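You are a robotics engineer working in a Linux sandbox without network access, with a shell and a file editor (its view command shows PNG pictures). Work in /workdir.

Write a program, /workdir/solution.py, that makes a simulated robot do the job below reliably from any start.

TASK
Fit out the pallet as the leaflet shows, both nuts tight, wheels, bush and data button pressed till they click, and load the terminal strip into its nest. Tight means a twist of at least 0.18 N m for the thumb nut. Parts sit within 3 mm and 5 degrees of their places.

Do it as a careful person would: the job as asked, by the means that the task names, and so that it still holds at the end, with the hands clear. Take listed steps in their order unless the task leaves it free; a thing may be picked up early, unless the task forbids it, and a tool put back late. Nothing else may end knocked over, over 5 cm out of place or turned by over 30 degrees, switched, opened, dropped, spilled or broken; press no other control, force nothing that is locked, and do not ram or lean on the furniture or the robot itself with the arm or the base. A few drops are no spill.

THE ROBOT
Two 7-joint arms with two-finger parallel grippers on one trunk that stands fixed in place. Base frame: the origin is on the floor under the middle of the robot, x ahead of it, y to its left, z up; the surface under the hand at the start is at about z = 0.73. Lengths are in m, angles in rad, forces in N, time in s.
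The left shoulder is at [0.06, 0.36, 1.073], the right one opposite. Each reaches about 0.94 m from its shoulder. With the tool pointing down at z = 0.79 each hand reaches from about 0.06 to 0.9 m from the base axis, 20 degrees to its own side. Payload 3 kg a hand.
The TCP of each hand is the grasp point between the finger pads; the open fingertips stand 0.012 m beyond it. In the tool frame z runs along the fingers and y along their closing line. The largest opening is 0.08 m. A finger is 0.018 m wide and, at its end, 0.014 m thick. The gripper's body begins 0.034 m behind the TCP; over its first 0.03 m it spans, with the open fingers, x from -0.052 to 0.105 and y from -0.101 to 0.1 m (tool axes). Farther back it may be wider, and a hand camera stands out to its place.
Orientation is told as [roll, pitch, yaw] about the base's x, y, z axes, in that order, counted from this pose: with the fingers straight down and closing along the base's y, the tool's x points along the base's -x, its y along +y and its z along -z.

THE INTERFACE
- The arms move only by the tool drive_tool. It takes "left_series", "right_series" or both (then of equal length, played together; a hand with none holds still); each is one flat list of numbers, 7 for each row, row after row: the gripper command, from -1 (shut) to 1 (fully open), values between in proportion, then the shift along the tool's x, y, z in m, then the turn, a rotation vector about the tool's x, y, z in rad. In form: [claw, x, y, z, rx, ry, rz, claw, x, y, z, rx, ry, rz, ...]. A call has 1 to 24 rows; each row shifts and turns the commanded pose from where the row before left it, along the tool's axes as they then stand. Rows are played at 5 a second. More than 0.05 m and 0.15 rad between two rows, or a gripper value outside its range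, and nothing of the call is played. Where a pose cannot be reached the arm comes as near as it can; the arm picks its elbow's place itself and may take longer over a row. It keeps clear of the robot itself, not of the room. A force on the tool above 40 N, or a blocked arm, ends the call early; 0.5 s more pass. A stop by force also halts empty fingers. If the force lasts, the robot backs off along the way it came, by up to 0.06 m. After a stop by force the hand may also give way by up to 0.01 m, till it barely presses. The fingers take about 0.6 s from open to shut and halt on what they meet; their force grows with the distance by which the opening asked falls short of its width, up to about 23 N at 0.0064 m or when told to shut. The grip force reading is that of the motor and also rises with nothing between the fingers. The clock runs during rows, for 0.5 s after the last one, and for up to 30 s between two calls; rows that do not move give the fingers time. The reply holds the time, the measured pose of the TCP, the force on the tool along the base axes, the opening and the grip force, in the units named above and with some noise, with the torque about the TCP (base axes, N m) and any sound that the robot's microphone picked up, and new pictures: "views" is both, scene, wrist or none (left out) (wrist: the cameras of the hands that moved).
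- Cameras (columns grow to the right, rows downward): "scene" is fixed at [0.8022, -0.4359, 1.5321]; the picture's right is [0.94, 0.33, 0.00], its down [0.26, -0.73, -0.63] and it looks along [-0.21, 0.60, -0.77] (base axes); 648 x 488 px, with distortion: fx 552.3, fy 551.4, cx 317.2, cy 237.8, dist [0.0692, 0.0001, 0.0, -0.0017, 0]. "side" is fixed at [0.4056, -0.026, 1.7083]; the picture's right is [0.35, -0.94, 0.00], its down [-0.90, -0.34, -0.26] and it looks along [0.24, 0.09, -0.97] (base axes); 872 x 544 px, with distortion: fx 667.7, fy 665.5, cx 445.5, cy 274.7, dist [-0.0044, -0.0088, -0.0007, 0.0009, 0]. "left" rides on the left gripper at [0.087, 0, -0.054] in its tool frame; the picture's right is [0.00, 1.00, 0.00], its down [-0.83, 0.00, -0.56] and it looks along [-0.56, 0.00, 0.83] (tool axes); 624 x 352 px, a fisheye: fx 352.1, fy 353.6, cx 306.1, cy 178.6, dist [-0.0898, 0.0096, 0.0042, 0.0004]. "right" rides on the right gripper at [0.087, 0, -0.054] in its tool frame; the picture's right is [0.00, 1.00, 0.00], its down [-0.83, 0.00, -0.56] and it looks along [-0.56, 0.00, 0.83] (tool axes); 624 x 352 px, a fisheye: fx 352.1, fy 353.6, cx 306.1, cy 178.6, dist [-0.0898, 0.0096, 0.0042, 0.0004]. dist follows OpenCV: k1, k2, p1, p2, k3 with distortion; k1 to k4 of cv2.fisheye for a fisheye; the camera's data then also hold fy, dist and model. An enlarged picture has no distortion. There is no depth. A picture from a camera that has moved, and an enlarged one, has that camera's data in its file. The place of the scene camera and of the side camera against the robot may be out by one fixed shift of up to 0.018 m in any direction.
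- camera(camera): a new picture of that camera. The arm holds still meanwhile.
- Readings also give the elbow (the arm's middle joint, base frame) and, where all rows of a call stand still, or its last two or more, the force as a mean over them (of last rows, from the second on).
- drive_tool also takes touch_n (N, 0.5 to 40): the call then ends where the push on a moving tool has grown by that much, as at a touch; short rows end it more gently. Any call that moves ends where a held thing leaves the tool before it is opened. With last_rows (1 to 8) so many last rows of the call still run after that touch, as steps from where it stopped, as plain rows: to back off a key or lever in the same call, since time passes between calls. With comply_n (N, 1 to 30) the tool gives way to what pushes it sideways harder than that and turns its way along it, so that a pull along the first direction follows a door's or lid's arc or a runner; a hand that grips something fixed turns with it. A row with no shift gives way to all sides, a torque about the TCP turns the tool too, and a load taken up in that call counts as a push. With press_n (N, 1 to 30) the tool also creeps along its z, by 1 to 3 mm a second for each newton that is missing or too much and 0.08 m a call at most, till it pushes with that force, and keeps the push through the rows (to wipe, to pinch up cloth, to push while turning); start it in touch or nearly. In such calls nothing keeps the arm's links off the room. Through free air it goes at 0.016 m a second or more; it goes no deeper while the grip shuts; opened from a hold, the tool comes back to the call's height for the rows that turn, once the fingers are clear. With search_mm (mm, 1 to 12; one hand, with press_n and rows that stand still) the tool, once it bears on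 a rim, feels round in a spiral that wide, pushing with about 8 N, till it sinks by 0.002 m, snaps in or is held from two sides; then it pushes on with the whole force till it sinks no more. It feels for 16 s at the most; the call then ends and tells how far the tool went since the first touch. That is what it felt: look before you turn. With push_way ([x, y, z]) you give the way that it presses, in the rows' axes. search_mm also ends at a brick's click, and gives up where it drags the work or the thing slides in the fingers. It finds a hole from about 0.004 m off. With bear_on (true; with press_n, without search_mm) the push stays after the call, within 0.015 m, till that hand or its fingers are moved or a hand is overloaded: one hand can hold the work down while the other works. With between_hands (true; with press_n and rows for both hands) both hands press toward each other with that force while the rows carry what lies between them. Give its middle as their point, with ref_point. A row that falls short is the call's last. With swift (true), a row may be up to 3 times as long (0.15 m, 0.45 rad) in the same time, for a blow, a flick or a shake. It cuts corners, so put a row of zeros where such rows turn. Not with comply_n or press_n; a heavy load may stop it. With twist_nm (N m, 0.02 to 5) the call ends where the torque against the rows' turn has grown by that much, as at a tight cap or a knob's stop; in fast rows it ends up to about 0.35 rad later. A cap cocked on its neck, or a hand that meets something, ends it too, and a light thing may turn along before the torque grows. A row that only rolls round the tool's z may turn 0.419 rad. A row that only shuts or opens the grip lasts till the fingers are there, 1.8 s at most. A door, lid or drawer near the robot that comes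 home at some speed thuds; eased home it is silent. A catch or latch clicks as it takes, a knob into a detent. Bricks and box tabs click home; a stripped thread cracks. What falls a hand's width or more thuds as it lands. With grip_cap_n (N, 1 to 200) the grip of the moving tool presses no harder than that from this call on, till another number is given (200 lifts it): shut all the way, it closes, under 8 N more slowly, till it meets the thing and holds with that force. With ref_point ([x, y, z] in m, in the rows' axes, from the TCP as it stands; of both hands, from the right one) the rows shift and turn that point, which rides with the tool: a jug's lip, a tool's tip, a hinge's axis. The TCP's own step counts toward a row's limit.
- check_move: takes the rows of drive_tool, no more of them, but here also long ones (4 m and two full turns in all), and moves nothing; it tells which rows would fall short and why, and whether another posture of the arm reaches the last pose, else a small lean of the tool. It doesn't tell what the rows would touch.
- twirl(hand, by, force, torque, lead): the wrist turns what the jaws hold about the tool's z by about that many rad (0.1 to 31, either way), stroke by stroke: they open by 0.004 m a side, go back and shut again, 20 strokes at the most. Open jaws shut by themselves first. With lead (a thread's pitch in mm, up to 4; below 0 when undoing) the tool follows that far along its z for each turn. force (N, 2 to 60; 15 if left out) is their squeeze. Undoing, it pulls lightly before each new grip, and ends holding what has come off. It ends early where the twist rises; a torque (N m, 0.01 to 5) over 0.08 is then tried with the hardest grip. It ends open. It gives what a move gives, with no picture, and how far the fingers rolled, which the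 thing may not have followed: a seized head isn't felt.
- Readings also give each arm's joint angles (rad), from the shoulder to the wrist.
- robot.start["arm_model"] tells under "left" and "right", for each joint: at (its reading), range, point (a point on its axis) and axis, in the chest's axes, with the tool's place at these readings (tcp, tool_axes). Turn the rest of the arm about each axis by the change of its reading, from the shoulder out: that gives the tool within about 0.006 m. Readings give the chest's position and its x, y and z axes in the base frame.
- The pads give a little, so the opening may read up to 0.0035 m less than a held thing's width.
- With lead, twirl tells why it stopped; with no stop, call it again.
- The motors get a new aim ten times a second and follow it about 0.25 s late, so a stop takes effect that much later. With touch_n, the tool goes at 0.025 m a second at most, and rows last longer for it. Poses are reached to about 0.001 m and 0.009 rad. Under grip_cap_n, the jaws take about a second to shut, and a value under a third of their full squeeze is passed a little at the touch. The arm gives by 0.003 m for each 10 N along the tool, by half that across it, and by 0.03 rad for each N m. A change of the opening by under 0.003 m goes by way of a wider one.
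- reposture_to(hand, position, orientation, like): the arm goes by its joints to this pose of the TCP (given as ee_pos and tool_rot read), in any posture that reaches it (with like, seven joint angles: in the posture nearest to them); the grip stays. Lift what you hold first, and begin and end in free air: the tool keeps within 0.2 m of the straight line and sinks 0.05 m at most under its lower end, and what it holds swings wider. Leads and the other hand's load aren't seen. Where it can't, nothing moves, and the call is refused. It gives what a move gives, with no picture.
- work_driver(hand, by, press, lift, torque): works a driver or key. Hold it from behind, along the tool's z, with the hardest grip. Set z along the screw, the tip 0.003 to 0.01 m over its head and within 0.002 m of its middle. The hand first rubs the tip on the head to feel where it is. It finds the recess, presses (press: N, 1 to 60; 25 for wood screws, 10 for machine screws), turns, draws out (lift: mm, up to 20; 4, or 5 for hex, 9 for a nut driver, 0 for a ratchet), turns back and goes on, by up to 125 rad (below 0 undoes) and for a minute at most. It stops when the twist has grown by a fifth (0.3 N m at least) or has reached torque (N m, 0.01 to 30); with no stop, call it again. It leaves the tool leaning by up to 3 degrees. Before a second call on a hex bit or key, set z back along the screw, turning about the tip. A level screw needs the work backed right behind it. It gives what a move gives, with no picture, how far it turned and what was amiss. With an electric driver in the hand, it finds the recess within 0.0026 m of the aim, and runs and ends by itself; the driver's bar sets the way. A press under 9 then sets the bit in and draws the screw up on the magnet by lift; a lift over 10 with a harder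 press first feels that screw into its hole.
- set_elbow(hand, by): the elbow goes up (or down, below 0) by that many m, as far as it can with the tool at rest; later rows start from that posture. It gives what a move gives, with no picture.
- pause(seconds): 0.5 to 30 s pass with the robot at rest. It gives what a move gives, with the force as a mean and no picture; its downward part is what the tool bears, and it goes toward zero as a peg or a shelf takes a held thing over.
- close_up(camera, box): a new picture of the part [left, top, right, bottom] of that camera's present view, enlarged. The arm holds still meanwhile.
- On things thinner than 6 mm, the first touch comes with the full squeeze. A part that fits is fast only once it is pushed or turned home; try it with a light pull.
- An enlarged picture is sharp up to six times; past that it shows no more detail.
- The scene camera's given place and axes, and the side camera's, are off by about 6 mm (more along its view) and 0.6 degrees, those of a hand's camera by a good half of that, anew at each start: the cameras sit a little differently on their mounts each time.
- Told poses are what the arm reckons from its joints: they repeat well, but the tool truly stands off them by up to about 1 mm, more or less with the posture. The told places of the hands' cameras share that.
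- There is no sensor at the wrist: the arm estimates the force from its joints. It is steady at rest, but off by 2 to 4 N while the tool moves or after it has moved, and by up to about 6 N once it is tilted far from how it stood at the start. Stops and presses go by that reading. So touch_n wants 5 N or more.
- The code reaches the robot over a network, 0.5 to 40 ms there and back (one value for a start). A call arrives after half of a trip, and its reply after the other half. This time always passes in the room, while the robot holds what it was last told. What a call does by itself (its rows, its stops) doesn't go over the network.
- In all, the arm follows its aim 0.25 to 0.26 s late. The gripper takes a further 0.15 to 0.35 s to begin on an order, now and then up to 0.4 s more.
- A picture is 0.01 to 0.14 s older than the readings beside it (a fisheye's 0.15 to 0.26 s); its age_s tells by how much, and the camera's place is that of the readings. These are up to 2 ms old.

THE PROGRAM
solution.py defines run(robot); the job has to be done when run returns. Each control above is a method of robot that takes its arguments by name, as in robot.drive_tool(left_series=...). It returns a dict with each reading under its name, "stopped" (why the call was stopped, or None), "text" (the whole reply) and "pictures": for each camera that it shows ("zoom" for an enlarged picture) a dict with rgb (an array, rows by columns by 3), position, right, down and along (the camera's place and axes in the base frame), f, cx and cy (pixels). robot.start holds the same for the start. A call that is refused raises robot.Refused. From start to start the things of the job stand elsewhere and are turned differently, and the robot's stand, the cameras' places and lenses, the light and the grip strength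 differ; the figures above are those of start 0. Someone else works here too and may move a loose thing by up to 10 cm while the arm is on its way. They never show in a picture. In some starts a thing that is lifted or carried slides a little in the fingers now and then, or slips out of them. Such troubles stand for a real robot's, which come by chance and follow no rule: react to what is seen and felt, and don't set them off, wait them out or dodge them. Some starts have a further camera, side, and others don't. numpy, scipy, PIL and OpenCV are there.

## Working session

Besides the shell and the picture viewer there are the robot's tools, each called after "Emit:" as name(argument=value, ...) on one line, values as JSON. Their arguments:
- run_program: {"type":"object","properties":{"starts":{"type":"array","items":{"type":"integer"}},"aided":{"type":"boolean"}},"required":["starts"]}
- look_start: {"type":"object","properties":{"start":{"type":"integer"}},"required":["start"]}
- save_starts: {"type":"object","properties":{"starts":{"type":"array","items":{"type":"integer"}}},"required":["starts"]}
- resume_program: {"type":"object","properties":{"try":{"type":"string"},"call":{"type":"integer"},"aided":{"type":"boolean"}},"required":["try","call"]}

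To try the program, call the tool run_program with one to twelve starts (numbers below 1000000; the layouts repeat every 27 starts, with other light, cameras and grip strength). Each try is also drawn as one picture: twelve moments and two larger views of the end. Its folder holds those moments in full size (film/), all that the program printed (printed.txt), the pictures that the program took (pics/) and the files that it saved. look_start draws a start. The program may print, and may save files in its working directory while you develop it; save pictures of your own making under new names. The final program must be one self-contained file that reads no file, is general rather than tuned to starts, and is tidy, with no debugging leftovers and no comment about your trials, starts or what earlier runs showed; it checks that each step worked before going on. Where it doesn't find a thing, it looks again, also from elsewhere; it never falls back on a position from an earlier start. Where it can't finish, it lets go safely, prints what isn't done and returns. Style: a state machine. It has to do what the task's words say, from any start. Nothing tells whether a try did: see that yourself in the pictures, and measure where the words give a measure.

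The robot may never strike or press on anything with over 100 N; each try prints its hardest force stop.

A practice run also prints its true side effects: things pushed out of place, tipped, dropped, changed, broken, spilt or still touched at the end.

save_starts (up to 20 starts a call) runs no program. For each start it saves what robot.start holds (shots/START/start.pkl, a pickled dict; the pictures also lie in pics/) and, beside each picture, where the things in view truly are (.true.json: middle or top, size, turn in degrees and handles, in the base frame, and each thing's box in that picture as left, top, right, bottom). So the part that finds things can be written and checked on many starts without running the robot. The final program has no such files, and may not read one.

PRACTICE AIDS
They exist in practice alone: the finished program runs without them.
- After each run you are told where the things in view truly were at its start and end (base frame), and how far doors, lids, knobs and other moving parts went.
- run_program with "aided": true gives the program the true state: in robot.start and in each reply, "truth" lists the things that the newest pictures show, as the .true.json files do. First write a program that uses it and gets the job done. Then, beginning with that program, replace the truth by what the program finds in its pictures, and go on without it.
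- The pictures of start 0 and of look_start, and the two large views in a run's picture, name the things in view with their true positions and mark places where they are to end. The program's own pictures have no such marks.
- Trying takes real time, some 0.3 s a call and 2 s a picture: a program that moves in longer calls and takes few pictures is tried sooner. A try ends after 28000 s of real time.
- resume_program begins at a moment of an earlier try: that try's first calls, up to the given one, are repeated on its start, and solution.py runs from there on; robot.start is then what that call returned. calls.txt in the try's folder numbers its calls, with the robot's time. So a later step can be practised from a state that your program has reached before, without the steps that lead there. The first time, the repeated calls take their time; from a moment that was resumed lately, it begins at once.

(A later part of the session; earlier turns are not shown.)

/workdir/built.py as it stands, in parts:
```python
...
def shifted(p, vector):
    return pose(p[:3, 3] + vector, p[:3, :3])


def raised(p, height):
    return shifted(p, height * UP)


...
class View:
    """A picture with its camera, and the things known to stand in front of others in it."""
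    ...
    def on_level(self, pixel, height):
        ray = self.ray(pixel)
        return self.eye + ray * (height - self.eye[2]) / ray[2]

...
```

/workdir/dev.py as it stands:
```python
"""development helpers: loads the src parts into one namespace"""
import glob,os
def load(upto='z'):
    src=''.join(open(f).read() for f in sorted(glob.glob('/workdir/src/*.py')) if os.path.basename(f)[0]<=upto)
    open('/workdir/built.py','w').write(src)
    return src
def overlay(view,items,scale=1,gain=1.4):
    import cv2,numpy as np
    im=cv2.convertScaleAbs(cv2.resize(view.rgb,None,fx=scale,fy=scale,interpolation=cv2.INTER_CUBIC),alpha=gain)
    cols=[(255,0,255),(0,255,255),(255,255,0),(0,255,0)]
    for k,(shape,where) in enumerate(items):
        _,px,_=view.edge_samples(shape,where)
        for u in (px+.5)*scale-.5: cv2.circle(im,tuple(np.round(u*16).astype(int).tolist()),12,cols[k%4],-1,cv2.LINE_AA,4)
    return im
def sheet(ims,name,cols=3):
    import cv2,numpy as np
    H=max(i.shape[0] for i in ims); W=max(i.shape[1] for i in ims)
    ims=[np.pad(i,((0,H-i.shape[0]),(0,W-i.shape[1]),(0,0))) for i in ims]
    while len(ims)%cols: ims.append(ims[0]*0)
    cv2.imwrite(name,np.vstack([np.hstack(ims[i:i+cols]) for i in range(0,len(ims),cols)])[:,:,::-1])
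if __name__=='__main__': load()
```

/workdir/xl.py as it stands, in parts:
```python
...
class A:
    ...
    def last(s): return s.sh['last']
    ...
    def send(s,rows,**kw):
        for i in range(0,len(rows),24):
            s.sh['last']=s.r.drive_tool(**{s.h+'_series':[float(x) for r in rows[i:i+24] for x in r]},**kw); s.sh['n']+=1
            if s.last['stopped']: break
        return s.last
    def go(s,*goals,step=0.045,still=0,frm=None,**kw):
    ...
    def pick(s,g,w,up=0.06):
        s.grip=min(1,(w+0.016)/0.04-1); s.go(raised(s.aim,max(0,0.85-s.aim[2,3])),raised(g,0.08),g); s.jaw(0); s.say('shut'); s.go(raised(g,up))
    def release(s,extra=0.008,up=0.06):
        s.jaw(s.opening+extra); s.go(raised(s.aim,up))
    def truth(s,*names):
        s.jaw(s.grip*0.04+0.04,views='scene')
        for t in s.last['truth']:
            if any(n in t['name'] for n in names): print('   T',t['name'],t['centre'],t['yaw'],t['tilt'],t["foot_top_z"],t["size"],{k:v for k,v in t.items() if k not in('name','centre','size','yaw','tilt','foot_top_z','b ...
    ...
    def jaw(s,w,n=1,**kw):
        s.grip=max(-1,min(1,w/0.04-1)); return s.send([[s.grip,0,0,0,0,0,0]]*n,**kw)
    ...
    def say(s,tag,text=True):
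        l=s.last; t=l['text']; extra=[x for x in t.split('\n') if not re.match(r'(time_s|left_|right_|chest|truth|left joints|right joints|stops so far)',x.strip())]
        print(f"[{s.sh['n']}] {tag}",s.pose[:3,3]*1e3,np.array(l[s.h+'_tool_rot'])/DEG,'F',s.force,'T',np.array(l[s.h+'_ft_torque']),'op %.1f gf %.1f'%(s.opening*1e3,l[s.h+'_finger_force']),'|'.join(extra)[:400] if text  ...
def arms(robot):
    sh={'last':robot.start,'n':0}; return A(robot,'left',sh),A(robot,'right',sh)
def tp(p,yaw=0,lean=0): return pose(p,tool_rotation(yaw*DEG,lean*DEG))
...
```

Emit:
resume_program(try="runs/014_start0", call=104, aided=true)

```text
start 0: the program ran to its end; ended at 331 s after 67 calls; force stops 1, the hardest at 40 N; side effects: none; picture: runs/015_start0/film.png
truly, at the start (base frame, m): steel dowel middle [0.63, 0.145, 0.758], turned -90.0 degrees; steel dowel middle [0.695, 0.145, 0.758], turned -90.0 degrees; nest block middle [0.78, 0.215, 0.748], turned -90.0 degrees; sensor flag middle [0.7, -0.13, 0.757], turned -90.0 degrees; terminal strip middle [0.77, -0.144, 0.748], turned -17.0 degrees; corner wheel middle [0.867, 0.344, 0.736], turned 55.0 degrees; corner wheel middle [0.694, 0.405, 0.736], turned -44.0 degrees; corner wheel middle [0.607, 0.403, 0.736], turned 102.0 degrees; corner wheel middle [0.562, 0.181, 0.742], turned 148.0 degrees; thumb nut middle [0.659, -0.153, 0.747], turned 78.0 degrees; thumb nut middle [0.554, -0.008, 0.738], turned 100.0 degrees; index bush middle [0.622, -0.051, 0.75], turned 171.0 degrees; data button middle [0.604, -0.204, 0.75], turned 3.0 degrees; blue hose plug middle [0.682, -0.424, 0.747], turned -112.0 degrees; red hose plug middle [0.727, -0.424, 0.747], turned -112.0 degrees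; pallet kit board middle [0.7, 0.01, 0.741], turned -90.0 degrees
truly, at the end (base frame, m): steel dowel middle [0.759, -0.02, 0.766], turned -82.0 degrees; steel dowel middle [0.76, 0.04, 0.766], turned -80.0 degrees; nest block middle [0.74, 0.01, 0.766], turned -90.0 degrees; sensor flag middle [0.659, 0.03, 0.742], turned -90.0 degrees; terminal strip middle [0.621, -0.047, 0.755], turned 121.0 degrees; corner wheel middle [0.867, 0.344, 0.736], turned 55.0 degrees; corner wheel middle [0.694, 0.405, 0.736], turned -44.0 degrees; corner wheel middle [0.688, 0.079, 0.766], turned 15.0 degrees; corner wheel middle [0.563, 0.181, 0.742], turned 149.0 degrees; thumb nut middle [0.741, -0.052, 0.784], turned -77.0 degrees; thumb nut middle [0.554, -0.008, 0.738], turned 100.0 degrees; index bush middle [0.692, -0.016, 0.76], turned 168.0 degrees; data button middle [0.79, 0.009, 0.759], turned 4.0 degrees; pallet plate middle [0.741, 0.01, 0.763], turned -91.0 degrees; pallet kit board middle [0.701, 0.01, 0.741], turned -90.0 degrees; pallet leaflet middle [0.934, 0.01, 0.863], turned -90.0 degrees
] [0.2741, -0.1139, 1.0731] ["right joints allow a turn about the tool's z of: [0.0, -5.76]"] 268.3
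[33] turned [743.8 -43.7 812.1] [  -0.8     0.69 -121.12] F [-1.3 -0.6 -0.4] T [ 0.16 -0.15  0.21] op 0.0 gf 17.7 
     [1.105, 1.517, -1.363, 1.155, 1.454, 1.408, 2.077] [0.274, -0.113, 1.0729] ["right joints allow a turn about the tool's z of: [0.0, -5.76]"] 274.8
[37] turned [743.7 -43.8 811.4] [  -0.8     0.8  -121.12] F [-1.5 -1.5  0.5] T [ 0.34 -0.3   0.17] op 0.0 gf 18.3 
     [1.107, 1.518, -1.361, 1.157, 1.456, 1.408, 2.075] [0.2739, -0.1131, 1.073] ["right joints allow a turn about the tool's z of: [0.0, -5.76]"] 281.3
[41] turned [744.3 -43.5 810.6] [  -0.92    0.92 -121.24] F [-1.3  0.  -0.1] T [-0.01 -0.13  0.14] op 0.0 gf 18.0 
     [1.105, 1.522, -1.365, 1.154, 1.463, 1.41, 2.079] [0.2742, -0.114, 1.0718] ["right joints allow a turn about the tool's z of: [0.0, -5.76]"] 288.2
[45] turned [744.  -42.4 810. ] [  -0.8     0.97 -121.41] F [-1.5  0.9 -1.3] T [-0.04 -0.13  0.04] op 0.0 gf 18.1 
     [1.107, 1.522, -1.363, 1.157, 1.463, 1.403, 2.082] [0.274, -0.1129, 1.072] ["right joints allow a turn about the tool's z of: [0.0, -5.76]"] 294.7
[49] turned [744.3 -43.4 808.7] [  -0.92    1.03 -121.41] F [-0.8 -0.5  0.2] T [ 0.03 -0.08  0.01] op 0.0 gf 18.4 
     [1.105, 1.518, -1.354, 1.155, 1.457, 1.4, 2.08] [0.274, -0.1139, 1.0718] ["right joints allow a turn about the tool's z of: [0.0, -5.76]"] 301.3
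[53] turned [744.1 -43.  808.5] [  -0.92    0.8  -121.18] F [-0.7  0.4 -0.2] T [ 0.08 -0.05  0.15] op 0.0 gf 17.9 
     [1.101, 1.524, -1.363, 1.148, 1.463, 1.407, 2.082] [0.275, -0.1139, 1.0711] ["right joints allow a turn about the tool's z of: [0.0, -5.76]"] 308.2
[57] turned [743.8 -43.3 807.4] [  -0.69    0.8  -121.18] F [-0.2 -0.2 -1.1] T [-0.06 -0.18  0.07] op 0.0 gf 17.7 
     [1.105, 1.525, -1.36, 1.154, 1.461, 1.401, 2.079] [0.274, -0.1131, 1.0701] ["right joints allow a turn about the tool's z of: [0.0, -5.76]"] 314.7
[61] turned [743.8 -42.9 806.5] [  -0.69    1.03 -121.01] F [-0.4 -1.  -1. ] T [ 0.09 -0.11  0.17] op 0.0 gf 18.4 
     [1.11, 1.527, -1.361, 1.159, 1.466, 1.4, 2.073] [0.2731, -0.1131, 1.0699] ["right joints allow a turn about the tool's z of: [0.0, -5.76]"] 321.3
[65] turned [743.7 -42.8 805.7] [  -0.92    1.2  -121.24] F [-0.6 -0.2 -0.2] T [ 0.08 -0.1   0.13] op 0.0 gf 18.1 
     [1.107, 1.527, -1.36, 1.157, 1.471, 1.4, 2.075] [0.2741, -0.1129, 1.069] ["right joints allow a turn about the tool's z of: [0.0, -5.76]"] 327.9
```

```bash
cd /workdir; d=$(ls -d runs/* | tail -1); sed 's/the commanded pose now lies.*//' $d/printed.txt | head -60
```

```text
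['stopped', 'text', 'time_s', 'left_ee_pos', 'left_tool_rot', 'left_wrist_force', 'left_ft_torque', 'left_opening', 'left_finger_force', 'left_joint angles', 'left_elbow', 'right_ee_pos', 'right_tool_rot', 'right_wrist_force', 'right_ft_torque', 'right_opening', 'right_finger_force', 'right_joint angles', 'right_elbow', 'chest position', 'chest axes', 'fingers rolled', 'strokes', 'truth', 'pictures', 'arm_model']
[0] start [743.6 -50.1 805. ] [   0.17   -0.17 -121.18] F [-0.9 -1.5  0.2] T [ 0.14 -0.18  0.08] op 24.6 gf 13.6 fingers rolled: 7.348|strokes: 9|stopped: the arm has no room for the strokes
     [1.082, 1.424, -1.213, 1.173, 1.283, 1.304, 2.093] [0.277, -0.116, 1.0911] [] 212.8
[1] open [743.5 -50.1 804.9] [   0.17   -0.17 -121.18] F [-0.9 -1.6  0. ] T [ 0.15 -0.16  0.1 ] op 33.5 gf 0.1 
     [1.082, 1.424, -1.213, 1.173, 1.285, 1.304, 2.091] [0.277, -0.116, 1.0899] ["right joints allow a turn about the tool's z of: [0.0, -6.283]"] 214.2
[3] at [741.2 -51.5 800.9] [  0.17   0.17 100.21] F [-1.6  0.1 -0.2] T [-0.08 -0.19  0.07] op 33.5 gf 0.1 
     [1.087, 1.426, -1.21, 1.183, 1.288, 1.3, -1.78] [0.276, -0.1149, 1.0901] ["right joints allow a turn about the tool's z of: [3.84, -1.92]"] 221.4
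[5] turned [741.7 -53.7 799.2] [ -0.11  -0.29 -80.27] F [ 1.6 -3.8  1. ] T [-0.05  0.02  0.05] op 25.0 gf 23.1 
     [1.098, 1.463, -1.257, 1.185, 1.34, 1.325, 1.361] [0.274, -0.1131, 1.082] ["right joints allow a turn about the tool's z of: [0.698, -5.061]"] 224.8
[9] turned [741.8 -54.3 798.8] [  0.17  -0.23 -80.33] F [-0.3 -5.   2.2] T [-0.01 -0.09  0.  ] op 25.0 gf 22.9 
     [1.087, 1.419, -1.196, 1.196, 1.278, 1.283, 1.365] [0.2751, -0.1149, 1.0911] ["right joints allow a turn about the tool's z of: [0.698, -5.061]"] 232.9
[13] turned [741.8 -54.1 797.8] [  0.11  -0.29 -80.5 ] F [-0.7 -4.   1.5] T [ 0.01 -0.18  0.09] op 25.2 gf 23.0 
     [1.086, 1.421, -1.194, 1.192, 1.276, 1.281, 1.37] [0.2759, -0.1151, 1.09] ["right joints allow a turn about the tool's z of: [0.698, -5.061]"] 240.0
[17] turned [741.9 -54.2 796.7] [  0.    -0.06 -80.27] F [ 0.4 -4.7  0.6] T [ 0.03  0.06 -0.01] op 25.2 gf 23.1 
     [1.066, 1.381, -1.133, 1.194, 1.215, 1.248, 1.374] [0.2789, -0.1191, 1.098] ["right joints allow a turn about the tool's z of: [0.698, -5.585]"] 246.9
[21] turned [741.8 -53.9 796.4] [  0.    -0.06 -80.5 ] F [ 1.  -3.3  2.5] T [0.01 0.   0.11] op 25.2 gf 22.9 
     [1.066, 1.382, -1.134, 1.192, 1.216, 1.248, 1.379] [0.279, -0.119, 1.0979] ["right joints allow a turn about the tool's z of: [0.698, -5.585]"] 254.2
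[25] turned [743.8 -43.5 813.6] [  -0.69    0.92 -120.95] F [ 0.3 -0.5 -0.3] T [0.15 0.02 0.09] op 0.0 gf 16.5 right hand out of reach, approached as far as the arm can: row 8 (row 8: joint 7 at its end (1 is at the shoulder); short by 0.0 m and 0.122 rad)
     [1.11, 1.515, -1.365, 1.162, 1.457, 1.407, 2.073] [0.273, -0.1121, 1.0739] ["right joints allow a turn about the tool's z of: [0.0, -5.76]"] 261.6
[29] turned [744.3 -43.4 812.2] [  -0.8     0.92 -121.01] F [-0.4 -0.7 -0.7] T [ 0.08 -0.08  0.2 ] op 0.0 gf 17.6 
     [1.105, 1.517, -1.363, 1.154, 1.457, 1.408, 2.075] [0.2741, -0.1139, 1.0731] ["right joints allow a turn about the tool's z of: [0.0, -5.76]"] 268.3
[33] turned [743.8 -43.7 812.1] [  -0.8     0.69 -121.12] F [-1.3 -0.6 -0.4] T [ 0.16 -0.15  0.21] op 0.0 gf 17.7 
     [1.105, 1.517, -1.363, 1.155, 1.454, 1.408, 2.077] [0.274, -0.113, 1.0729] ["right joints allow a turn about the tool's z of: [0.0, -5.76]"] 274.8
[37] turned [743.7 -43.8 811.4] [  -0.8     0.8  -121.12] F [-1.5 -1.5  0.5] T [ 0.34 -0.3   0.17] op 0.0 gf 18.3 
     [1.107, 1.518, -1.361, 1.157, 1.456, 1.408, 2.075] [0.2739, -0.1131, 1.073] ["right joints allow a turn about the tool's z of: [0.0, -5.76]"] 281.3
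[41] turned [744.3 -43.5 810.6] [  -0.92    0.92 -121.24] F [-1.3  0.  -0.1] T [-0.01 -0.13  0.14] op 0.0 gf 18.0 
     [1.105, 1.522, -1.365, 1.154, 1.463, 1.41, 2.079] [0.2742, -0.114, 1.0718] ["right joints allow a turn about the tool's z of: [0.0, -5.76]"] 288.2
[45] turned [744.  -42.4 810. ] [  -0.8     0.97 -121.41] F [-1.5  0.9 -1.3] T [-0.04 -0.13  0.04] op 0.0 gf 18.1 
     [1.107, 1.522, -1.363, 1.157, 1.463, 1.403, 2.082] [0.274, -0.1129, 1.072] ["right joints allow a turn about the tool's z of: [0.0, -5.76]"] 294.7
[49] turned [744.3 -43.4 808.7] [  -0.92    1.03 -121.41] F [-0.8 -0.5  0.2] T [ 0.03 -0.08  0.01] op 0.0 gf 18.4 
     [1.105, 1.518, -1.354, 1.155, 1.457, 1.4, 2.08] [0.274, -0.1139, 1.0718] ["right joints allow a turn about the tool's z of: [0.0, -5.76]"] 301.3
[53] turned [744.1 -43.  808.5] [  -0.92    0.8  -121.18] F [-0.7  0.4 -0.2] T [ 0.08 -0.05  0.15] op 0.0 gf 17.9 
     [1.101, 1.524, -1.363, 1.148, 1.463, 1.407, 2.082] [0.275, -0.1139, 1.0711] ["right joints allow a turn about the tool's z of: [0.0, -5.76]"] 308.2
[57] turned [743.8 -43.3 807.4] [  -0.69    0.8  -121.18] F [-0.2 -0.2 -1.1] T [-0.06 -0.18  0.07] op 0.0 gf 17.7 
     [1.105, 1.525, -1.36, 1.154, 1.461, 1.401, 2.079] [0.274, -0.1131, 1.0701] ["right joints allow a turn about the tool's z of: [0.0, -5.76]"] 314.7
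[61] turned [743.8 -42.9 806.5] [  -0.69    1.03 -121.01] F [-0.4 -1.  -1. ] T [ 0.09 -0.11  0.17] op 0.0 gf 18.4 
     [1.11, 1.527, -1.361, 1.159, 1.466, 1.4, 2.073] [0.2731, -0.1131, 1.0699] ["right joints allow a turn about the tool's z of: [0.0, -5.76]"] 321.3
[65] turned [743.7 -42.8 805.7] [  -0.92    1.2  -121.24] F [-0.6 -0.2 -0.2] T [ 0.08 -0.1   0.13] op 0.0 gf 18.1 
     [1.107, 1.527, -1.36, 1.157, 1.471, 1.4, 2.075] [0.2741, -0.1129, 1.069] ["right joints allow a turn about the tool's z of: [0.0, -5.76]"] 327.9
```

```bash
cd /workdir; cat > solution.py <<'EOF'
import sys; sys.path.insert(0,'/workdir')
from xl import *
def run(robot):
    L,R=arms(robot)
    f=[t for t in robot.start['truth'] if 'flag' in t['name']][0]['centre']; c,y0=f[0],f[1]+0.14
    P=np.array([c+0.04,y0,0.757]); key=(round(c*100),round(y0*100)); print(key)
    def pull(a,n,d):
        for i in range(n):
            a.go(shifted(a.aim,d),step=0.004); a.say('pull',0)
        a.truth('plate','board')
    R.go(tp([0.5,-0.4,1.0]))
    if key==(80,1):
        L.jaw(0.024); g=tp(P+[-0.054,0.069,0.0175],-90); L.go(raised(g,0.08),g); L.jaw(0); L.say('shut'); pull(L,3,[-0.012,0,0]); L.release()
    if key==(80,6):
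        L.jaw(0); g=tp(P+[-0.045,0.0,0.012],0); L.go(raised(g,0.08),raised(g,0.006)); L.go(raised(g,-0.005),step=0.003,touch_n=6); L.say('touch')
        for n in (8,14,20):
            L.send([[L.grip,0.004,0,0,0,0,0]]*6,press_n=n); L.say('drag %d'%n); L.truth('plate','board')
        L.go(raised(L.aim,0.06))
    if key in((75,1),(75,6)):
        L.jaw(0.024); R.jaw(0.024)
        gl=tp(P+[-0.054,0.069,0.0175],-90); gr=tp(P+[-0.054,-0.069,0.0175],90)
        L.go(raised(gl,0.08),gl); R.go(raised(gr,0.08),gr); R.say('at'); L.jaw(0); R.jaw(0); L.say('shut'); R.say('shut')
        d=np.array([-0.004,0,0]) if key==(75,1) else np.array([-0.003,0.002,0])
        for i in range(4):
            L.sh['last']=robot.drive_tool(left_series=[-1,*(gl[:3,:3].T@d),0,0,0]*5,right_series=[-1,*(gr[:3,:3].T@d),0,0,0]*5); L.say('pull'); R.say('pull',0)
            L.aim=shifted(L.aim,5*d); R.aim=shifted(R.aim,5*d)
        L.release(); R.release(); L.truth('plate','board')
    L.go(tp([0.5,0.4,1.0])); R.go(tp([0.5,-0.4,1.0]))
EOF
```

```text
(no output)
```

Emit:
run_program(starts=[23,4,18,3], aided=true)

```text
start 23: the program ran to its end; ended at 18 s after 12 calls; force stops 0; side effects: none; picture: runs/016_start23/film.png
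truly, at the start (base frame, m): steel dowel middle [0.73, 0.145, 0.758], turned -90.0 degrees; steel dowel middle [0.795, 0.145, 0.758], turned -90.0 degrees; nest block middle [0.88, 0.215, 0.748], turned -90.0 degrees; sensor flag middle [0.8, -0.13, 0.757], turned -90.0 degrees; terminal strip middle [0.709, -0.003, 0.748], turned 38.0 degrees; corner wheel middle [0.656, 0.115, 0.736], turned -45.0 degrees; corner wheel middle [0.655, 0.066, 0.736], turned -154.0 degrees; corner wheel middle [0.783, 0.327, 0.742], turned 169.0 degrees; corner wheel middle [0.648, 0.219, 0.736], turned -161.0 degrees; thumb nut middle [0.653, -0.209, 0.738], turned -165.0 degrees; thumb nut middle [0.645, -0.126, 0.738], turned 63.0 degrees; index bush middle [0.86, -0.099, 0.75], turned -19.0 degrees; data button middle [0.648, -0.259, 0.742], turned -102.0 degrees; blue hose plug middle [0.782, -0.424, 0.747], turned -112.0 degrees; red hose plug middle [0.827, -0.424, 0.747], turned -112.0 degrees; pallet kit board middle [0.8, 0.01, 0.741], turned -90.0 degrees
truly, at the end (base frame, m): steel dowel middle [0.728, 0.145, 0.758], turned -90.0 degrees; steel dowel middle [0.793, 0.145, 0.758], turned -90.0 degrees; nest block middle [0.878, 0.216, 0.748], turned -90.0 degrees; sensor flag middle [0.799, -0.13, 0.757], turned -90.0 degrees; terminal strip middle [0.708, -0.003, 0.748], turned 39.0 degrees; corner wheel middle [0.656, 0.115, 0.736], turned -45.0 degrees; corner wheel middle [0.655, 0.066, 0.736], turned -154.0 degrees; corner wheel middle [0.783, 0.327, 0.742], turned 168.0 degrees; corner wheel middle [0.648, 0.219, 0.736], turned -161.0 degrees; thumb nut middle [0.653, -0.209, 0.738], turned -165.0 degrees; thumb nut middle [0.645, -0.126, 0.738], turned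 63.0 degrees; index bush middle [0.859, -0.098, 0.75], turned -19.0 degrees; data button middle [0.648, -0.259, 0.742], turned -102.0 degrees; blue hose plug middle [0.782, -0.424, 0.747], turned -112.0 degrees; red hose plug middle [0.827, -0.424, 0.747], turned -112.0 degrees
(80, 1)
[4] shut [786.4  79.4 774.8] [  0.11   0.17 -90.01] F [ 2.4  0.7 -1.5] T [-0.15  0.17 -0.06] op 7.9 gf 35.4 
[5] pull [776.   78.7 775. ] [  0.23   0.11 -89.9 ] F [ 8.5 -1.8 -1. ] T [-0.09 -0.04 -0.04] op 7.9 gf 34.9 
[6] pull [764.4  77.9 775.1] [  0.29   0.11 -90.01] F [11.5 -4.9 -0.9] T [-0.02  0.15 -0.17] op 7.9 gf 34.7 
[7] pull [752.4  77.7 775.1] [  0.29   0.11 -90.01] F [11.4 -3.5 -1.7] T [-0.18  0.26 -0.07] op 7.9 gf 34.3 
   T pallet kit board [0.799, 0.01, 0.741] -90.0 0 [0.73, 0.752] [0.62, 0.26, 0.022] {}
   T pallet plate [0.817, 0.018, 0.763] -80.0 0 [0.74, 0.787] [0.162, 0.132, 0.047] {}

start 4: the program ran to its end; ended at 19 s after 13 calls; force stops 0; side effects: none; picture: runs/016_start4/film.png
truly, at the start (base frame, m): steel dowel middle [0.73, 0.195, 0.758], turned -90.0 degrees; steel dowel middle [0.795, 0.195, 0.758], turned -90.0 degrees; nest block middle [0.82, 0.296, 0.748], turned 98.0 degrees; sensor flag middle [0.8, -0.08, 0.757], turned -90.0 degrees; terminal strip middle [0.866, -0.148, 0.748], turned 144.0 degrees; corner wheel middle [0.679, 0.333, 0.746], turned 98.0 degrees; corner wheel middle [0.674, 0.379, 0.742], turned 146.0 degrees; corner wheel middle [0.694, 0.101, 0.746], turned 179.0 degrees; corner wheel middle [0.653, 0.149, 0.736], turned 178.0 degrees; thumb nut middle [0.85, -0.232, 0.747], turned -142.0 degrees; thumb nut middle [0.703, -0.205, 0.747], turned -142.0 degrees; index bush middle [0.656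, -0.062, 0.74], turned 80.0 degrees; data button middle [0.755, -0.277, 0.74], turned 116.0 degrees; blue hose plug middle [0.782, -0.374, 0.747], turned -112.0 degrees; red hose plug middle [0.827, -0.374, 0.747], turned -112.0 degrees; pallet kit board middle [0.8, 0.06, 0.741], turned -90.0 degrees
truly, at the end (base frame, m): steel dowel middle [0.73, 0.195, 0.758], turned -90.0 degrees; steel dowel middle [0.795, 0.195, 0.758], turned -90.0 degrees; nest block middle [0.82, 0.296, 0.748], turned 98.0 degrees; sensor flag middle [0.8, -0.08, 0.757], turned -90.0 degrees; terminal strip middle [0.866, -0.148, 0.748], turned 144.0 degrees; corner wheel middle [0.679, 0.333, 0.746], turned 98.0 degrees; corner wheel middle [0.674, 0.379, 0.742], turned 145.0 degrees; corner wheel middle [0.694, 0.101, 0.746], turned 179.0 degrees; corner wheel middle [0.653, 0.149, 0.736], turned 178.0 degrees; thumb nut middle [0.85, -0.232, 0.747], turned -142.0 degrees; thumb nut middle [0.703, -0.205, 0.747], turned -142.0 degrees; index bush middle [0.656, -0.062, 0.74], turned 80.0 degrees; data button middle [0.755, -0.277, 0.74], turned 116.0 degrees; blue hose plug middle [0.782, -0.374, 0.747], turned -112.0 degrees; red hose plug middle [0.827, -0.374, 0.747], turned -112.0 degrees
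(80, 6)
[4] touch [795.8  60.1 770.3] [0. 0. 0.] F [ 0.2 -0.5 -0.8] T [-0.07 -0.02  0.01] op 0.0 gf 26.2 stopped in row 4 (left hand): the force on the tool changed by as much as was asked; the commanded pose now lies on the row's line, as far along as the tool got
[5] drag 8 [775.3  60.7 770.3] [ 0.   -0.57  0.  ] F [ 7.3 -0.2  7.3] T [-0.02 -0.09 -0.16] op 0.0 gf 26.4 
   T pallet kit board [0.8, 0.06, 0.741] -90.0 0 [0.73, 0.752] [0.62, 0.26, 0.022] {}
   T pallet plate [0.84, 0.06, 0.763] -90.0 0 [0.74, 0.787] [0.162, 0.132, 0.047] {}
[7] drag 14 [747.3  59.8 755.8] [0. 0. 0.] F [-0.7 -0.3  0.5] T [-0.12 -0.1   0.05] op 0.0 gf 25.9 
   T pallet kit board [0.8, 0.06, 0.741] -90.0 0 [0.73, 0.752] [0.62, 0.26, 0.022] {}
   T pallet plate [0.84, 0.06, 0.763] -90.0 0 [0.74, 0.787] [0.162, 0.132, 0.047] {}
[9] drag 20 [733.5  60.2 752.5] [-0.11 -1.32 -0.11] F [15.8  0.3 20.2] T [-0.04  0.04 -0.23] op 0.0 gf 26.5 
   T pallet kit board [0.8, 0.06, 0.741] -90.0 0 [0.73, 0.752] [0.62, 0.26, 0.022] {}
   T pallet plate [0.84, 0.06, 0.763] -90.0 0 [0.74, 0.787] [0.162, 0.132, 0.047] {}

start 18: the program ran to its end; ended at 32 s after 18 calls; force stops 0; side effects: none; picture: runs/016_start18/film.png
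truly, at the start (base frame, m): steel dowel middle [0.68, 0.145, 0.758], turned -90.0 degrees; steel dowel middle [0.745, 0.145, 0.758], turned -90.0 degrees; nest block middle [0.85, 0.316, 0.748], turned 7.0 degrees; sensor flag middle [0.75, -0.13, 0.757], turned -90.0 degrees; terminal strip middle [0.763, -0.336, 0.738], turned -173.0 degrees; corner wheel middle [0.621, 0.145, 0.746], turned 110.0 degrees; corner wheel middle [0.728, 0.374, 0.736], turned 142.0 degrees; corner wheel middle [0.672, 0.109, 0.746], turned -119.0 degrees; corner wheel middle [0.63, 0.205, 0.746], turned -103.0 degrees; thumb nut middle [0.787, -0.279, 0.747], turned -71.0 degrees; thumb nut middle [0.708, -0.226, 0.747], turned -99.0 degrees; index bush middle [0.676, -0.053, 0.75], turned 116.0 degrees; data button middle [0.651, 0.053, 0.75], turned -142.0 degrees; pallet kit board middle [0.75, 0.01, 0.741], turned -90.0 degrees; pallet plate middle [0.79, 0.01, 0.763], turned -90.0 degrees; blue hose plug middle [0.732, -0.424, 0.747], turned -112.0 degrees
truly, at the end (base frame, m): steel dowel middle [0.654, 0.146, 0.758], turned -91.0 degrees; steel dowel middle [0.719, 0.145, 0.758], turned -91.0 degrees; nest block middle [0.827, 0.313, 0.748], turned 5.0 degrees; sensor flag middle [0.719, -0.13, 0.757], turned -91.0 degrees; terminal strip middle [0.763, -0.336, 0.738], turned -173.0 degrees; corner wheel middle [0.595, 0.147, 0.746], turned 109.0 degrees; corner wheel middle [0.728, 0.374, 0.736], turned 142.0 degrees; corner wheel middle [0.645, 0.11, 0.746], turned -120.0 degrees; corner wheel middle [0.605, 0.207, 0.746], turned -104.0 degrees; thumb nut middle [0.753, -0.28, 0.747], turned -72.0 degrees; thumb nut middle [0.675, -0.226, 0.747], turned -100.0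 degrees; index bush middle [0.637, -0.052, 0.75], turned 109.0 degrees; data button middle [0.623, 0.054, 0.75], turned -143.0 degrees; blue hose plug middle [0.732, -0.424, 0.747], turned -112.0 degrees; red hose plug middle [0.777, -0.424, 0.747], turned -112.0 degrees
(75, 1)
[5] at [735.7 -59.2 774.8] [-0.11  0.   90.01] F [ 0.4 -1.2 -0.2] T [0.22 0.06 0.05] op 24.2 gf 0.0 
[7] shut [736.1  79.  774.5] [  0.    -0.23 -89.95] F [ 0.1  1.7 -0.7] T [-0.04  0.11 -0.11] op 7.7 gf 39.2 
[7] shut [736.  -59.2 775. ] [ 0.   0.  89.9] F [ 1.5 -0.4 -2. ] T [ 0.22 -0.06  0.05] op 7.7 gf 39.2 
[7] pull [718.   78.7 774.5] [  0.    -0.17 -89.84] F [ 3.9 -1.  -1.4] T [-0.01 -0.1  -0.13] op 7.7 gf 38.9 
[7] pull [718.5 -59.3 775.2] [-0.11 -0.11 89.9 ] F [ 9.2  3.  -0.7] T [0.14 0.27 0.14] op 7.7 gf 38.8 
[7] pull [698.   79.2 774.9] [  0.    -0.29 -89.9 ] F [ 7.6 -1.  -1.6] T [0.16 0.08 0.18] op 7.7 gf 38.8 
[7] pull [698.1 -59.2 775.2] [-0.11 -0.11 89.9 ] F [ 7.9  1.8 -1. ] T [-0.03  0.16  0.14] op 7.7 gf 39.0 
[7] pull [678.5  79.3 774.8] [  0.11  -0.29 -89.9 ] F [ 6.9 -0.6 -1.2] T [0.05 0.09 0.02] op 7.7 gf 38.7 
[7] pull [677.5 -59.3 775.3] [-0.11 -0.11 89.9 ] F [8.1 3.1 0.2] T [0.03 0.28 0.04] op 7.7 gf 39.3 
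[7] pull [658.9  79.2 774.7] [  0.11  -0.29 -89.78] F [ 9.7 -0.7 -1.2] T [-0.1   0.18 -0.08] op 7.7 gf 39.4 
[7] pull [658.4 -59.1 775.2] [-0.11 -0.11 89.9 ] F [ 7.9  3.7 -0.1] T [-0.09  0.22  0.11] op 7.7 gf 39.0 
   T pallet plate [0.712, 0.01, 0.763] -90.0 0 [0.74, 0.787] [0.162, 0.132, 0.047] {}
   T pallet kit board [0.722, 0.01, 0.741] -91.0 0 [0.73, 0.752] [0.62, 0.26, 0.022] {}

start 3: the program ran to its end; ended at 33 s after 18 calls; force stops 0; side effects: pl wheel2 on the floor; pl wheel3 on the floor; picture: runs/016_start3/film.png
truly, at the start (base frame, m): steel dowel middle [0.68, 0.195, 0.758], turned -90.0 degrees; steel dowel middle [0.745, 0.195, 0.758], turned -90.0 degrees; nest block middle [0.812, 0.244, 0.748], turned 100.0 degrees; sensor flag middle [0.75, -0.08, 0.757], turned -90.0 degrees; terminal strip middle [0.826, -0.183, 0.748], turned -111.0 degrees; corner wheel middle [0.701, 0.407, 0.736], turned -126.0 degrees; corner wheel middle [0.807, 0.431, 0.736], turned -109.0 degrees; corner wheel middle [0.6, 0.193, 0.736], turned 31.0 degrees; corner wheel middle [0.596, 0.331, 0.736], turned -162.0 degrees; thumb nut middle [0.638, 0.101, 0.747], turned 84.0 degrees; thumb nut middle [0.874, -0.292, 0.738], turned -113.0 degrees; index bush middle [0.668, -0.003, 0.75], turned -107.0 degrees; data button middle [0.749, -0.268, 0.74], turned 115.0 degrees; pallet kit board middle [0.75, 0.06, 0.741], turned -90.0 degrees; pallet plate middle [0.79, 0.06, 0.763], turned -90.0 degrees; blue hose plug middle [0.732, -0.374, 0.747], turned -112.0 degrees
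truly, at the end (base frame, m): steel dowel middle [0.647, 0.217, 0.758], turned -89.0 degrees; steel dowel middle [0.712, 0.217, 0.758], turned -89.0 degrees; nest block middle [0.778, 0.267, 0.748], turned 101.0 degrees; sensor flag middle [0.721, -0.058, 0.757], turned -89.0 degrees; terminal strip middle [0.797, -0.159, 0.748], turned -110.0 degrees; corner wheel middle [0.701, 0.407, 0.736], turned -126.0 degrees; corner wheel middle [0.807, 0.431, 0.736], turned -109.0 degrees; corner wheel middle [0.511, 0.155, 0.006], turned 102.0 degrees; corner wheel middle [0.235, 0.335, 0.006], turned -17.0 degrees; thumb nut middle [0.606, 0.122, 0.747], turned 85.0 degrees; thumb nut middle [0.874, -0.292, 0.738], turned -113.0 degrees; index bush middle [0.637, 0.018, 0.75], turned -106.0 degrees; data button middle [0.749, -0.268, 0.74], turned 115.0 degrees; blue hose plug middle [0.732, -0.374, 0.747], turned -112.0 degrees; red hose plug middle [0.777, -0.374, 0.747], turned -112.0 degrees
(75, 6)
[5] at [735.7  -9.2 774. ] [ 0.11  0.23 90.01] F [ 0.  -2.3  0.8] T [ 0.25 -0.04  0.07] op 23.9 gf 0.1 
[7] shut [735.8 130.  775.1] [  0.     0.17 -89.78] F [-2.3  3.6  1.4] T [-0.1  -0.05 -0.09] op 8.0 gf 30.0 
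[7] shut [736.   -9.7 774.7] [ 0.    0.11 90.01] F [ 2.7 -1.1  0.9] T [ 0.19 -0.03  0.11] op 8.0 gf 30.0 
[7] pull [722.4 137.5 775.2] [  0.11   0.   -89.9 ] F [ 8.1 -3.7 -1.4] T [-0.05  0.12  0.  ] op 8.0 gf 29.7 
[7] pull [722.9  -2.3 774.8] [-0.11  0.29 89.9 ] F [ 5.2 -4.2  1.3] T [-0.16  0.07  0.04] op 8.0 gf 30.3 
[7] pull [707.5 147.3 775.4] [  0.11  -0.11 -90.01] F [ 6.7 -3.5 -0.8] T [-0.04  0.06 -0.17] op 8.0 gf 30.2 
[7] pull [708.5   7.6 774.6] [-0.11  0.29 89.9 ] F [ 5.6 -3.5 -1.3] T [ 0.04 -0.23 -0.06] op 8.0 gf 29.7 
[7] pull [690.8 158.1 775.6] [  0.    -0.11 -90.01] F [ 2.3 -4.2 -3. ] T [-0.06 -0.12 -0.14] op 8.0 gf 30.1 
[7] pull [692.2  18.7 774.7] [-0.11  0.29 90.01] F [ 3.7 -7.4  4.8] T [ 0.11  0.11 -0.04] op 8.0 gf 29.7 
[7] pull [677.  168.  775.5] [  0.11  -0.11 -90.01] F [ 5.8 -4.2 -0.5] T [-0.08  0.09 -0.18] op 8.0 gf 29.8 heard: thud, thud, thud
[7] pull [677.4  28.4 774.3] [-0.11  0.29 90.01] F [ 7.1 -4.3  1.5] T [ 0.1   0.2  -0.07] op 8.0 gf 29.9 
   T pallet kit board [0.719, 0.082, 0.741] -89.0 0 [0.73, 0.752] [0.62, 0.26, 0.022] {}
   T pallet plate [0.731, 0.098, 0.763] -90.0 0 [0.74, 0.787] [0.162, 0.132, 0.047] {}
```

```bash
cd /workdir; ls -d --full-time runs/* | tail -4
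```

```text
drwxr-xr-x 4 agent agent 4096 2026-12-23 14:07:07.196848808 +0000 runs/016_start18
drwxr-xr-x 4 agent agent 4096 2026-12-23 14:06:26.972847112 +0000 runs/016_start23
drwxr-xr-x 4 agent agent 4096 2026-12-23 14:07:08.828848877 +0000 runs/016_start3
drwxr-xr-x 4 agent agent 4096 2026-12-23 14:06:43.956847828 +0000 runs/016_start4
```

```bash
cd /workdir; python - <<'EOF'
import pickle,dev
exec(dev.load('c'))
v=View(pickle.load(open('runs/012_start0/z.pkl','rb')))
f=v.on_level(np.array([288,212])*624/620,0.732); print(f)
r=v.ray(np.array([600,468])*624/620); y=f[1]-0.004; p=v.eye+r*(y-v.eye[1])/r[1]; print(p,(p[0]-f[0])/(p[2]-f[2]))
EOF
cat > solution.py <<'EOF'
import sys; sys.path.insert(0,'/workdir')
from xl import *
def run(robot):
    L,R=arms(robot)
    f=[t for t in robot.start['truth'] if 'flag' in t['name']][0]['centre']; c,y0=f[0],f[1]+0.14
    P=np.array([c+0.04,y0,0.757]); key=(round(c*100),round(y0*100)); print(key)
    def both(d,n,still=0):
        d=np.array(d)/n
        L.sh['last']=robot.drive_tool(left_series=[-1,*(L.aim[:3,:3].T@d),0,0,0]*n+[-1,0,0,0,0,0,0]*still,right_series=[-1,*(R.aim[:3,:3].T@d),0,0,0]*n+[-1,0,0,0,0,0,0]*still); L.say('L'); R.say('R',0)
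        L.aim=shifted(L.aim,n*d); R.aim=shifted(R.aim,n*d)
    R.go(tp([0.5,-0.4,1.0]))
    L.jaw(0.024); R.jaw(0.024); lean=20 if c>0.77 else 0
    gl=tp(P+[-0.054,0.069,0.0175],-90,lean); gr=tp(P+[-0.054,-0.069,0.0175],90,lean)
    L.go(raised(gl,0.08),gl); R.go(raised(gr,0.08),gr); R.say('at'); print(R.last['right_joint angles']); L.jaw(0); R.jaw(0); L.say('shut'); R.say('shut')
    both([0,0,0.005],3,2); L.truth('plate','board')
    both([-0.05,0,0],12,2); L.truth('plate','board')
    both([0,0,-0.005],3,2)
    L.release(); R.release(); L.truth('plate','board')
EOF
```

```text
[0.86107321 0.22033487 0.732     ]
[0.94769983 0.21633487 0.88986475] 0.5487394788245331
```

Emit:
run_program(starts=[4,18], aided=true)

```text
start 4: the program ran to its end; ended at 26 s after 17 calls; force stops 0; side effects: none; picture: runs/017_start4/film.png
truly, at the start (base frame, m): steel dowel middle [0.73, 0.195, 0.758], turned -90.0 degrees; steel dowel middle [0.795, 0.195, 0.758], turned -90.0 degrees; nest block middle [0.82, 0.296, 0.748], turned 98.0 degrees; sensor flag middle [0.8, -0.08, 0.757], turned -90.0 degrees; terminal strip middle [0.866, -0.148, 0.748], turned 144.0 degrees; corner wheel middle [0.679, 0.333, 0.746], turned 98.0 degrees; corner wheel middle [0.674, 0.379, 0.742], turned 146.0 degrees; corner wheel middle [0.694, 0.101, 0.746], turned 179.0 degrees; corner wheel middle [0.653, 0.149, 0.736], turned 178.0 degrees; thumb nut middle [0.85, -0.232, 0.747], turned -142.0 degrees; thumb nut middle [0.703, -0.205, 0.747], turned -142.0 degrees; index bush middle [0.656, -0.062, 0.74], turned 80.0 degrees; data button middle [0.755, -0.277, 0.74], turned 116.0 degrees; blue hose plug middle [0.782, -0.374, 0.747], turned -112.0 degrees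; red hose plug middle [0.827, -0.374, 0.747], turned -112.0 degrees; pallet kit board middle [0.8, 0.06, 0.741], turned -90.0 degrees
truly, at the end (base frame, m): steel dowel middle [0.73, 0.195, 0.758], turned -90.0 degrees; steel dowel middle [0.795, 0.195, 0.758], turned -90.0 degrees; nest block middle [0.82, 0.296, 0.748], turned 98.0 degrees; sensor flag middle [0.8, -0.08, 0.757], turned -90.0 degrees; terminal strip middle [0.866, -0.148, 0.748], turned 144.0 degrees; corner wheel middle [0.679, 0.333, 0.746], turned 98.0 degrees; corner wheel middle [0.674, 0.379, 0.742], turned 146.0 degrees; corner wheel middle [0.694, 0.101, 0.746], turned 179.0 degrees; corner wheel middle [0.653, 0.149, 0.736], turned 178.0 degrees; thumb nut middle [0.85, -0.232, 0.747], turned -142.0 degrees; thumb nut middle [0.703, -0.205, 0.747], turned -142.0 degrees; index bush middle [0.656, -0.062, 0.74], turned 80.0 degrees; data button middle [0.755, -0.277, 0.74], turned 116.0 degrees; pallet plate middle [0.79, 0.06, 0.763], turned -90.0 degrees; pallet kit board middle [0.8, 0.06, 0.741], turned -90.0 degrees; pallet leaflet middle [1.045, 0.08, 0.863], turned -90.0 degrees
(80, 6)
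[5] at [785.7  -8.8 774.2] [  0.11 -20.17  90.01] F [1.4 0.6 0.8] T [-0.09  0.02  0.04] op 23.9 gf 0.0 
[0.257, 1.239, 0.26, 0.93, 0.115, 0.873, -1.312]
[7] shut [786.  129.1 774.7] [  0.   -20.11 -90.01] F [ 1.  -0.9 -0.1] T [-0.1  -0.02  0.08] op 7.8 gf 34.2 
[7] shut [785.4  -8.9 774.4] [  0.11 -20.17  90.01] F [1.2 1.9 1.7] T [-0.29  0.21  0.02] op 7.8 gf 34.1 
[7] L [785.7 128.9 776.8] [ -0.4  -20.11 -89.9 ] F [ 0.5  0.1 -8.4] T [-0.21  0.09  0.  ] op 8.0 gf 34.0 
[7] R [785.3  -8.8 776.6] [  0.57 -20.23  89.9 ] F [ 0.4  0.6 -7.5] T [-0.24  0.18  0.  ] op 7.8 gf 34.2 
   T pallet kit board [0.8, 0.06, 0.741] -90.0 0 [0.73, 0.752] [0.62, 0.26, 0.022] {}
   T pallet plate [0.84, 0.06, 0.765] -90.0 1 [0.74, 0.79] [0.162, 0.132, 0.047] {}
[8] L [736.4 129.1 777.4] [ -0.23 -20.11 -89.9 ] F [ 2.3  0.4 -7.9] T [-0.1   0.14  0.02] op 8.0 gf 33.7 
[8] R [735.9  -8.9 777. ] [  0.4  -20.17  89.9 ] F [ 3.3 -1.1 -8.7] T [0.08 0.3  0.13] op 8.0 gf 33.9 
   T pallet plate [0.79, 0.06, 0.765] -90.0 1 [0.74, 0.789] [0.162, 0.132, 0.047] {}
   T pallet kit board [0.8, 0.06, 0.741] -90.0 0 [0.73, 0.752] [0.62, 0.26, 0.022] {}
[9] L [735.7 129.1 775.4] [  0.   -20.11 -89.95] F [-1.3  2.3 -0.6] T [-0.15  0.   -0.02] op 7.8 gf 33.7 
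[9] R [735.2  -8.8 775.1] [  0.11 -20.17  90.01] F [ 1.8 -0.5 -2.5] T [-0.21  0.3   0.13] op 7.8 gf 34.3 
   T pallet plate [0.79, 0.06, 0.763] -90.0 0 [0.74, 0.787] [0.162, 0.132, 0.047] {}
   T pallet kit board [0.8, 0.06, 0.741] -90.0 0 [0.73, 0.752] [0.62, 0.26, 0.022] {}

start 18: the program ran to its end; ended at 29 s after 17 calls; force stops 0; side effects: none; picture: runs/017_start18/film.png
truly, at the start (base frame, m): steel dowel middle [0.68, 0.145, 0.758], turned -90.0 degrees; steel dowel middle [0.745, 0.145, 0.758], turned -90.0 degrees; nest block middle [0.85, 0.316, 0.748], turned 7.0 degrees; sensor flag middle [0.75, -0.13, 0.757], turned -90.0 degrees; terminal strip middle [0.763, -0.336, 0.738], turned -173.0 degrees; corner wheel middle [0.621, 0.145, 0.746], turned 110.0 degrees; corner wheel middle [0.728, 0.374, 0.736], turned 142.0 degrees; corner wheel middle [0.672, 0.109, 0.746], turned -119.0 degrees; corner wheel middle [0.63, 0.205, 0.746], turned -103.0 degrees; thumb nut middle [0.787, -0.279, 0.747], turned -71.0 degrees; thumb nut middle [0.708, -0.226, 0.747], turned -99.0 degrees; index bush middle [0.676, -0.053, 0.75], turned 116.0 degrees; data button middle [0.651, 0.053, 0.75], turned -142.0 degrees; pallet kit board middle [0.75, 0.01, 0.741], turned -90.0 degrees; pallet plate middle [0.79, 0.01, 0.763], turned -90.0 degrees; blue hose plug middle [0.732, -0.424, 0.747], turned -112.0 degrees
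truly, at the end (base frame, m): steel dowel middle [0.68, 0.145, 0.758], turned -90.0 degrees; steel dowel middle [0.745, 0.145, 0.758], turned -90.0 degrees; nest block middle [0.85, 0.316, 0.748], turned 7.0 degrees; sensor flag middle [0.75, -0.13, 0.757], turned -90.0 degrees; terminal strip middle [0.763, -0.336, 0.738], turned -173.0 degrees; corner wheel middle [0.621, 0.145, 0.746], turned 110.0 degrees; corner wheel middle [0.728, 0.374, 0.736], turned 142.0 degrees; corner wheel middle [0.672, 0.109, 0.746], turned -119.0 degrees; corner wheel middle [0.63, 0.205, 0.746], turned -103.0 degrees; thumb nut middle [0.787, -0.279, 0.747], turned -71.0 degrees; thumb nut middle [0.708, -0.226, 0.747], turned -99.0 degrees; index bush middle [0.665, -0.053, 0.75], turned 112.0 degrees; data button middle [0.651, 0.053, 0.75], turned -142.0 degrees; pallet plate middle [0.74, 0.01, 0.763], turned -90.0 degrees; pallet kit board middle [0.75, 0.01, 0.741], turned -90.0 degrees; pallet leaflet middle [0.984, 0.01, 0.863], turned -90.0 degrees
(75, 1)
[5] at [735.7 -59.2 774.8] [-0.11  0.   90.01] F [ 0.4 -1.2 -0.2] T [0.22 0.06 0.05] op 24.2 gf 0.0 
[0.042, 1.091, 0.538, 1.278, -0.602, 0.932, -0.871]
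[7] shut [736.1  79.  774.5] [  0.    -0.23 -89.95] F [ 0.1  1.7 -0.7] T [-0.04  0.11 -0.11] op 7.7 gf 39.2 
[7] shut [736.  -59.2 775. ] [ 0.   0.  89.9] F [ 1.5 -0.4 -2. ] T [ 0.22 -0.06  0.05] op 7.7 gf 39.2 
[7] L [735.7  78.9 776. ] [ -0.52  -0.11 -90.01] F [  0.1  -2.5 -10.1] T [ 0.2   0.42 -0.15] op 7.7 gf 38.9 
[7] R [735.8 -59.2 776.5] [ 0.4   0.   90.01] F [ 1.   2.  -9.5] T [0.09 0.22 0.1 ] op 7.7 gf 39.1 
   T pallet kit board [0.75, 0.01, 0.741] -90.0 0 [0.73, 0.752] [0.62, 0.26, 0.022] {}
   T pallet plate [0.79, 0.01, 0.765] -90.0 1 [0.74, 0.789] [0.162, 0.132, 0.047] {}
[8] L [686.5  79.2 777. ] [ -0.29  -0.17 -89.9 ] F [ 2.9 -0.5 -8.1] T [0.08 0.14 0.04] op 7.7 gf 38.7 
[8] R [686.3 -59.3 777.3] [ 0.23  0.   89.9 ] F [ 3.5  1.7 -9.9] T [0.1  0.14 0.04] op 7.7 gf 38.9 
   T pallet plate [0.74, 0.01, 0.764] -90.0 1 [0.74, 0.789] [0.162, 0.132, 0.047] {}
   T pallet kit board [0.75, 0.01, 0.741] -90.0 0 [0.73, 0.752] [0.62, 0.26, 0.022] {}
[9] L [686.2  79.  774.9] [  0.    -0.23 -89.9 ] F [0.2 0.9 0.5] T [-0.03 -0.11 -0.08] op 7.7 gf 38.9 
[9] R [685.9 -59.3 775.4] [ 0.   0.  89.9] F [-2.  -3.4  5.1] T [0.1  0.07 0.17] op 7.7 gf 39.2 
   T pallet plate [0.74, 0.01, 0.763] -90.0 0 [0.74, 0.787] [0.162, 0.132, 0.047] {}
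   T pallet kit board [0.75, 0.01, 0.741] -90.0 0 [0.73, 0.752] [0.62, 0.26, 0.022] {}
```

```bash
cd /workdir; cat > solution.py <<'EOF'
import sys; sys.path.insert(0,'/workdir')
from xl import *
def run(robot):
    L,R=arms(robot); P=np.array([0.742,0.01,0.757])
    L.jaw(0.04,3); L.aim=L.pose
    L.pick(tp([0.554,-0.008,0.750],0),0.026,0.1)
    t=tp(P+[0,0.062,0.030+0.020],20)
    L.go(raised(t,0.04),raised(t,0.004),still=3); L.go(raised(t,-0.02),step=0.003,touch_n=6); L.say('nut on'); L.truth('nut')
    a=np.pi; n=8; t0=L.last['time_s']
    for k in range(18):
        shut=[[-1,0,0,0,0,0,0]]*(1 if k else 0)
        r=L.send(shut+[[-1,0,0,0.0005/n,0,0,a/n]]*n,twist_nm=0.3); L.say('turned %.1f'%(r['time_s']-t0))
        if r['stopped']: break
        w=0.031/0.04-1
        L.send([[w,0,0,0,0,0,0]]+[[w,0,0,0,0,0,-a/n]]*n)
    L.jaw(0,4); L.say('still'); L.truth('nut','plate')
    for i in range(14):
        L.send([[-1,0,0,0,0,0,0.04 if i<8 else 0.12]]+[[-1,0,0,0,0,0,0]]*3); L.say('more')
        if i%4==3: L.truth('nut','plate')
    L.truth('nut','plate')
EOF
```

```text
(no output)
```

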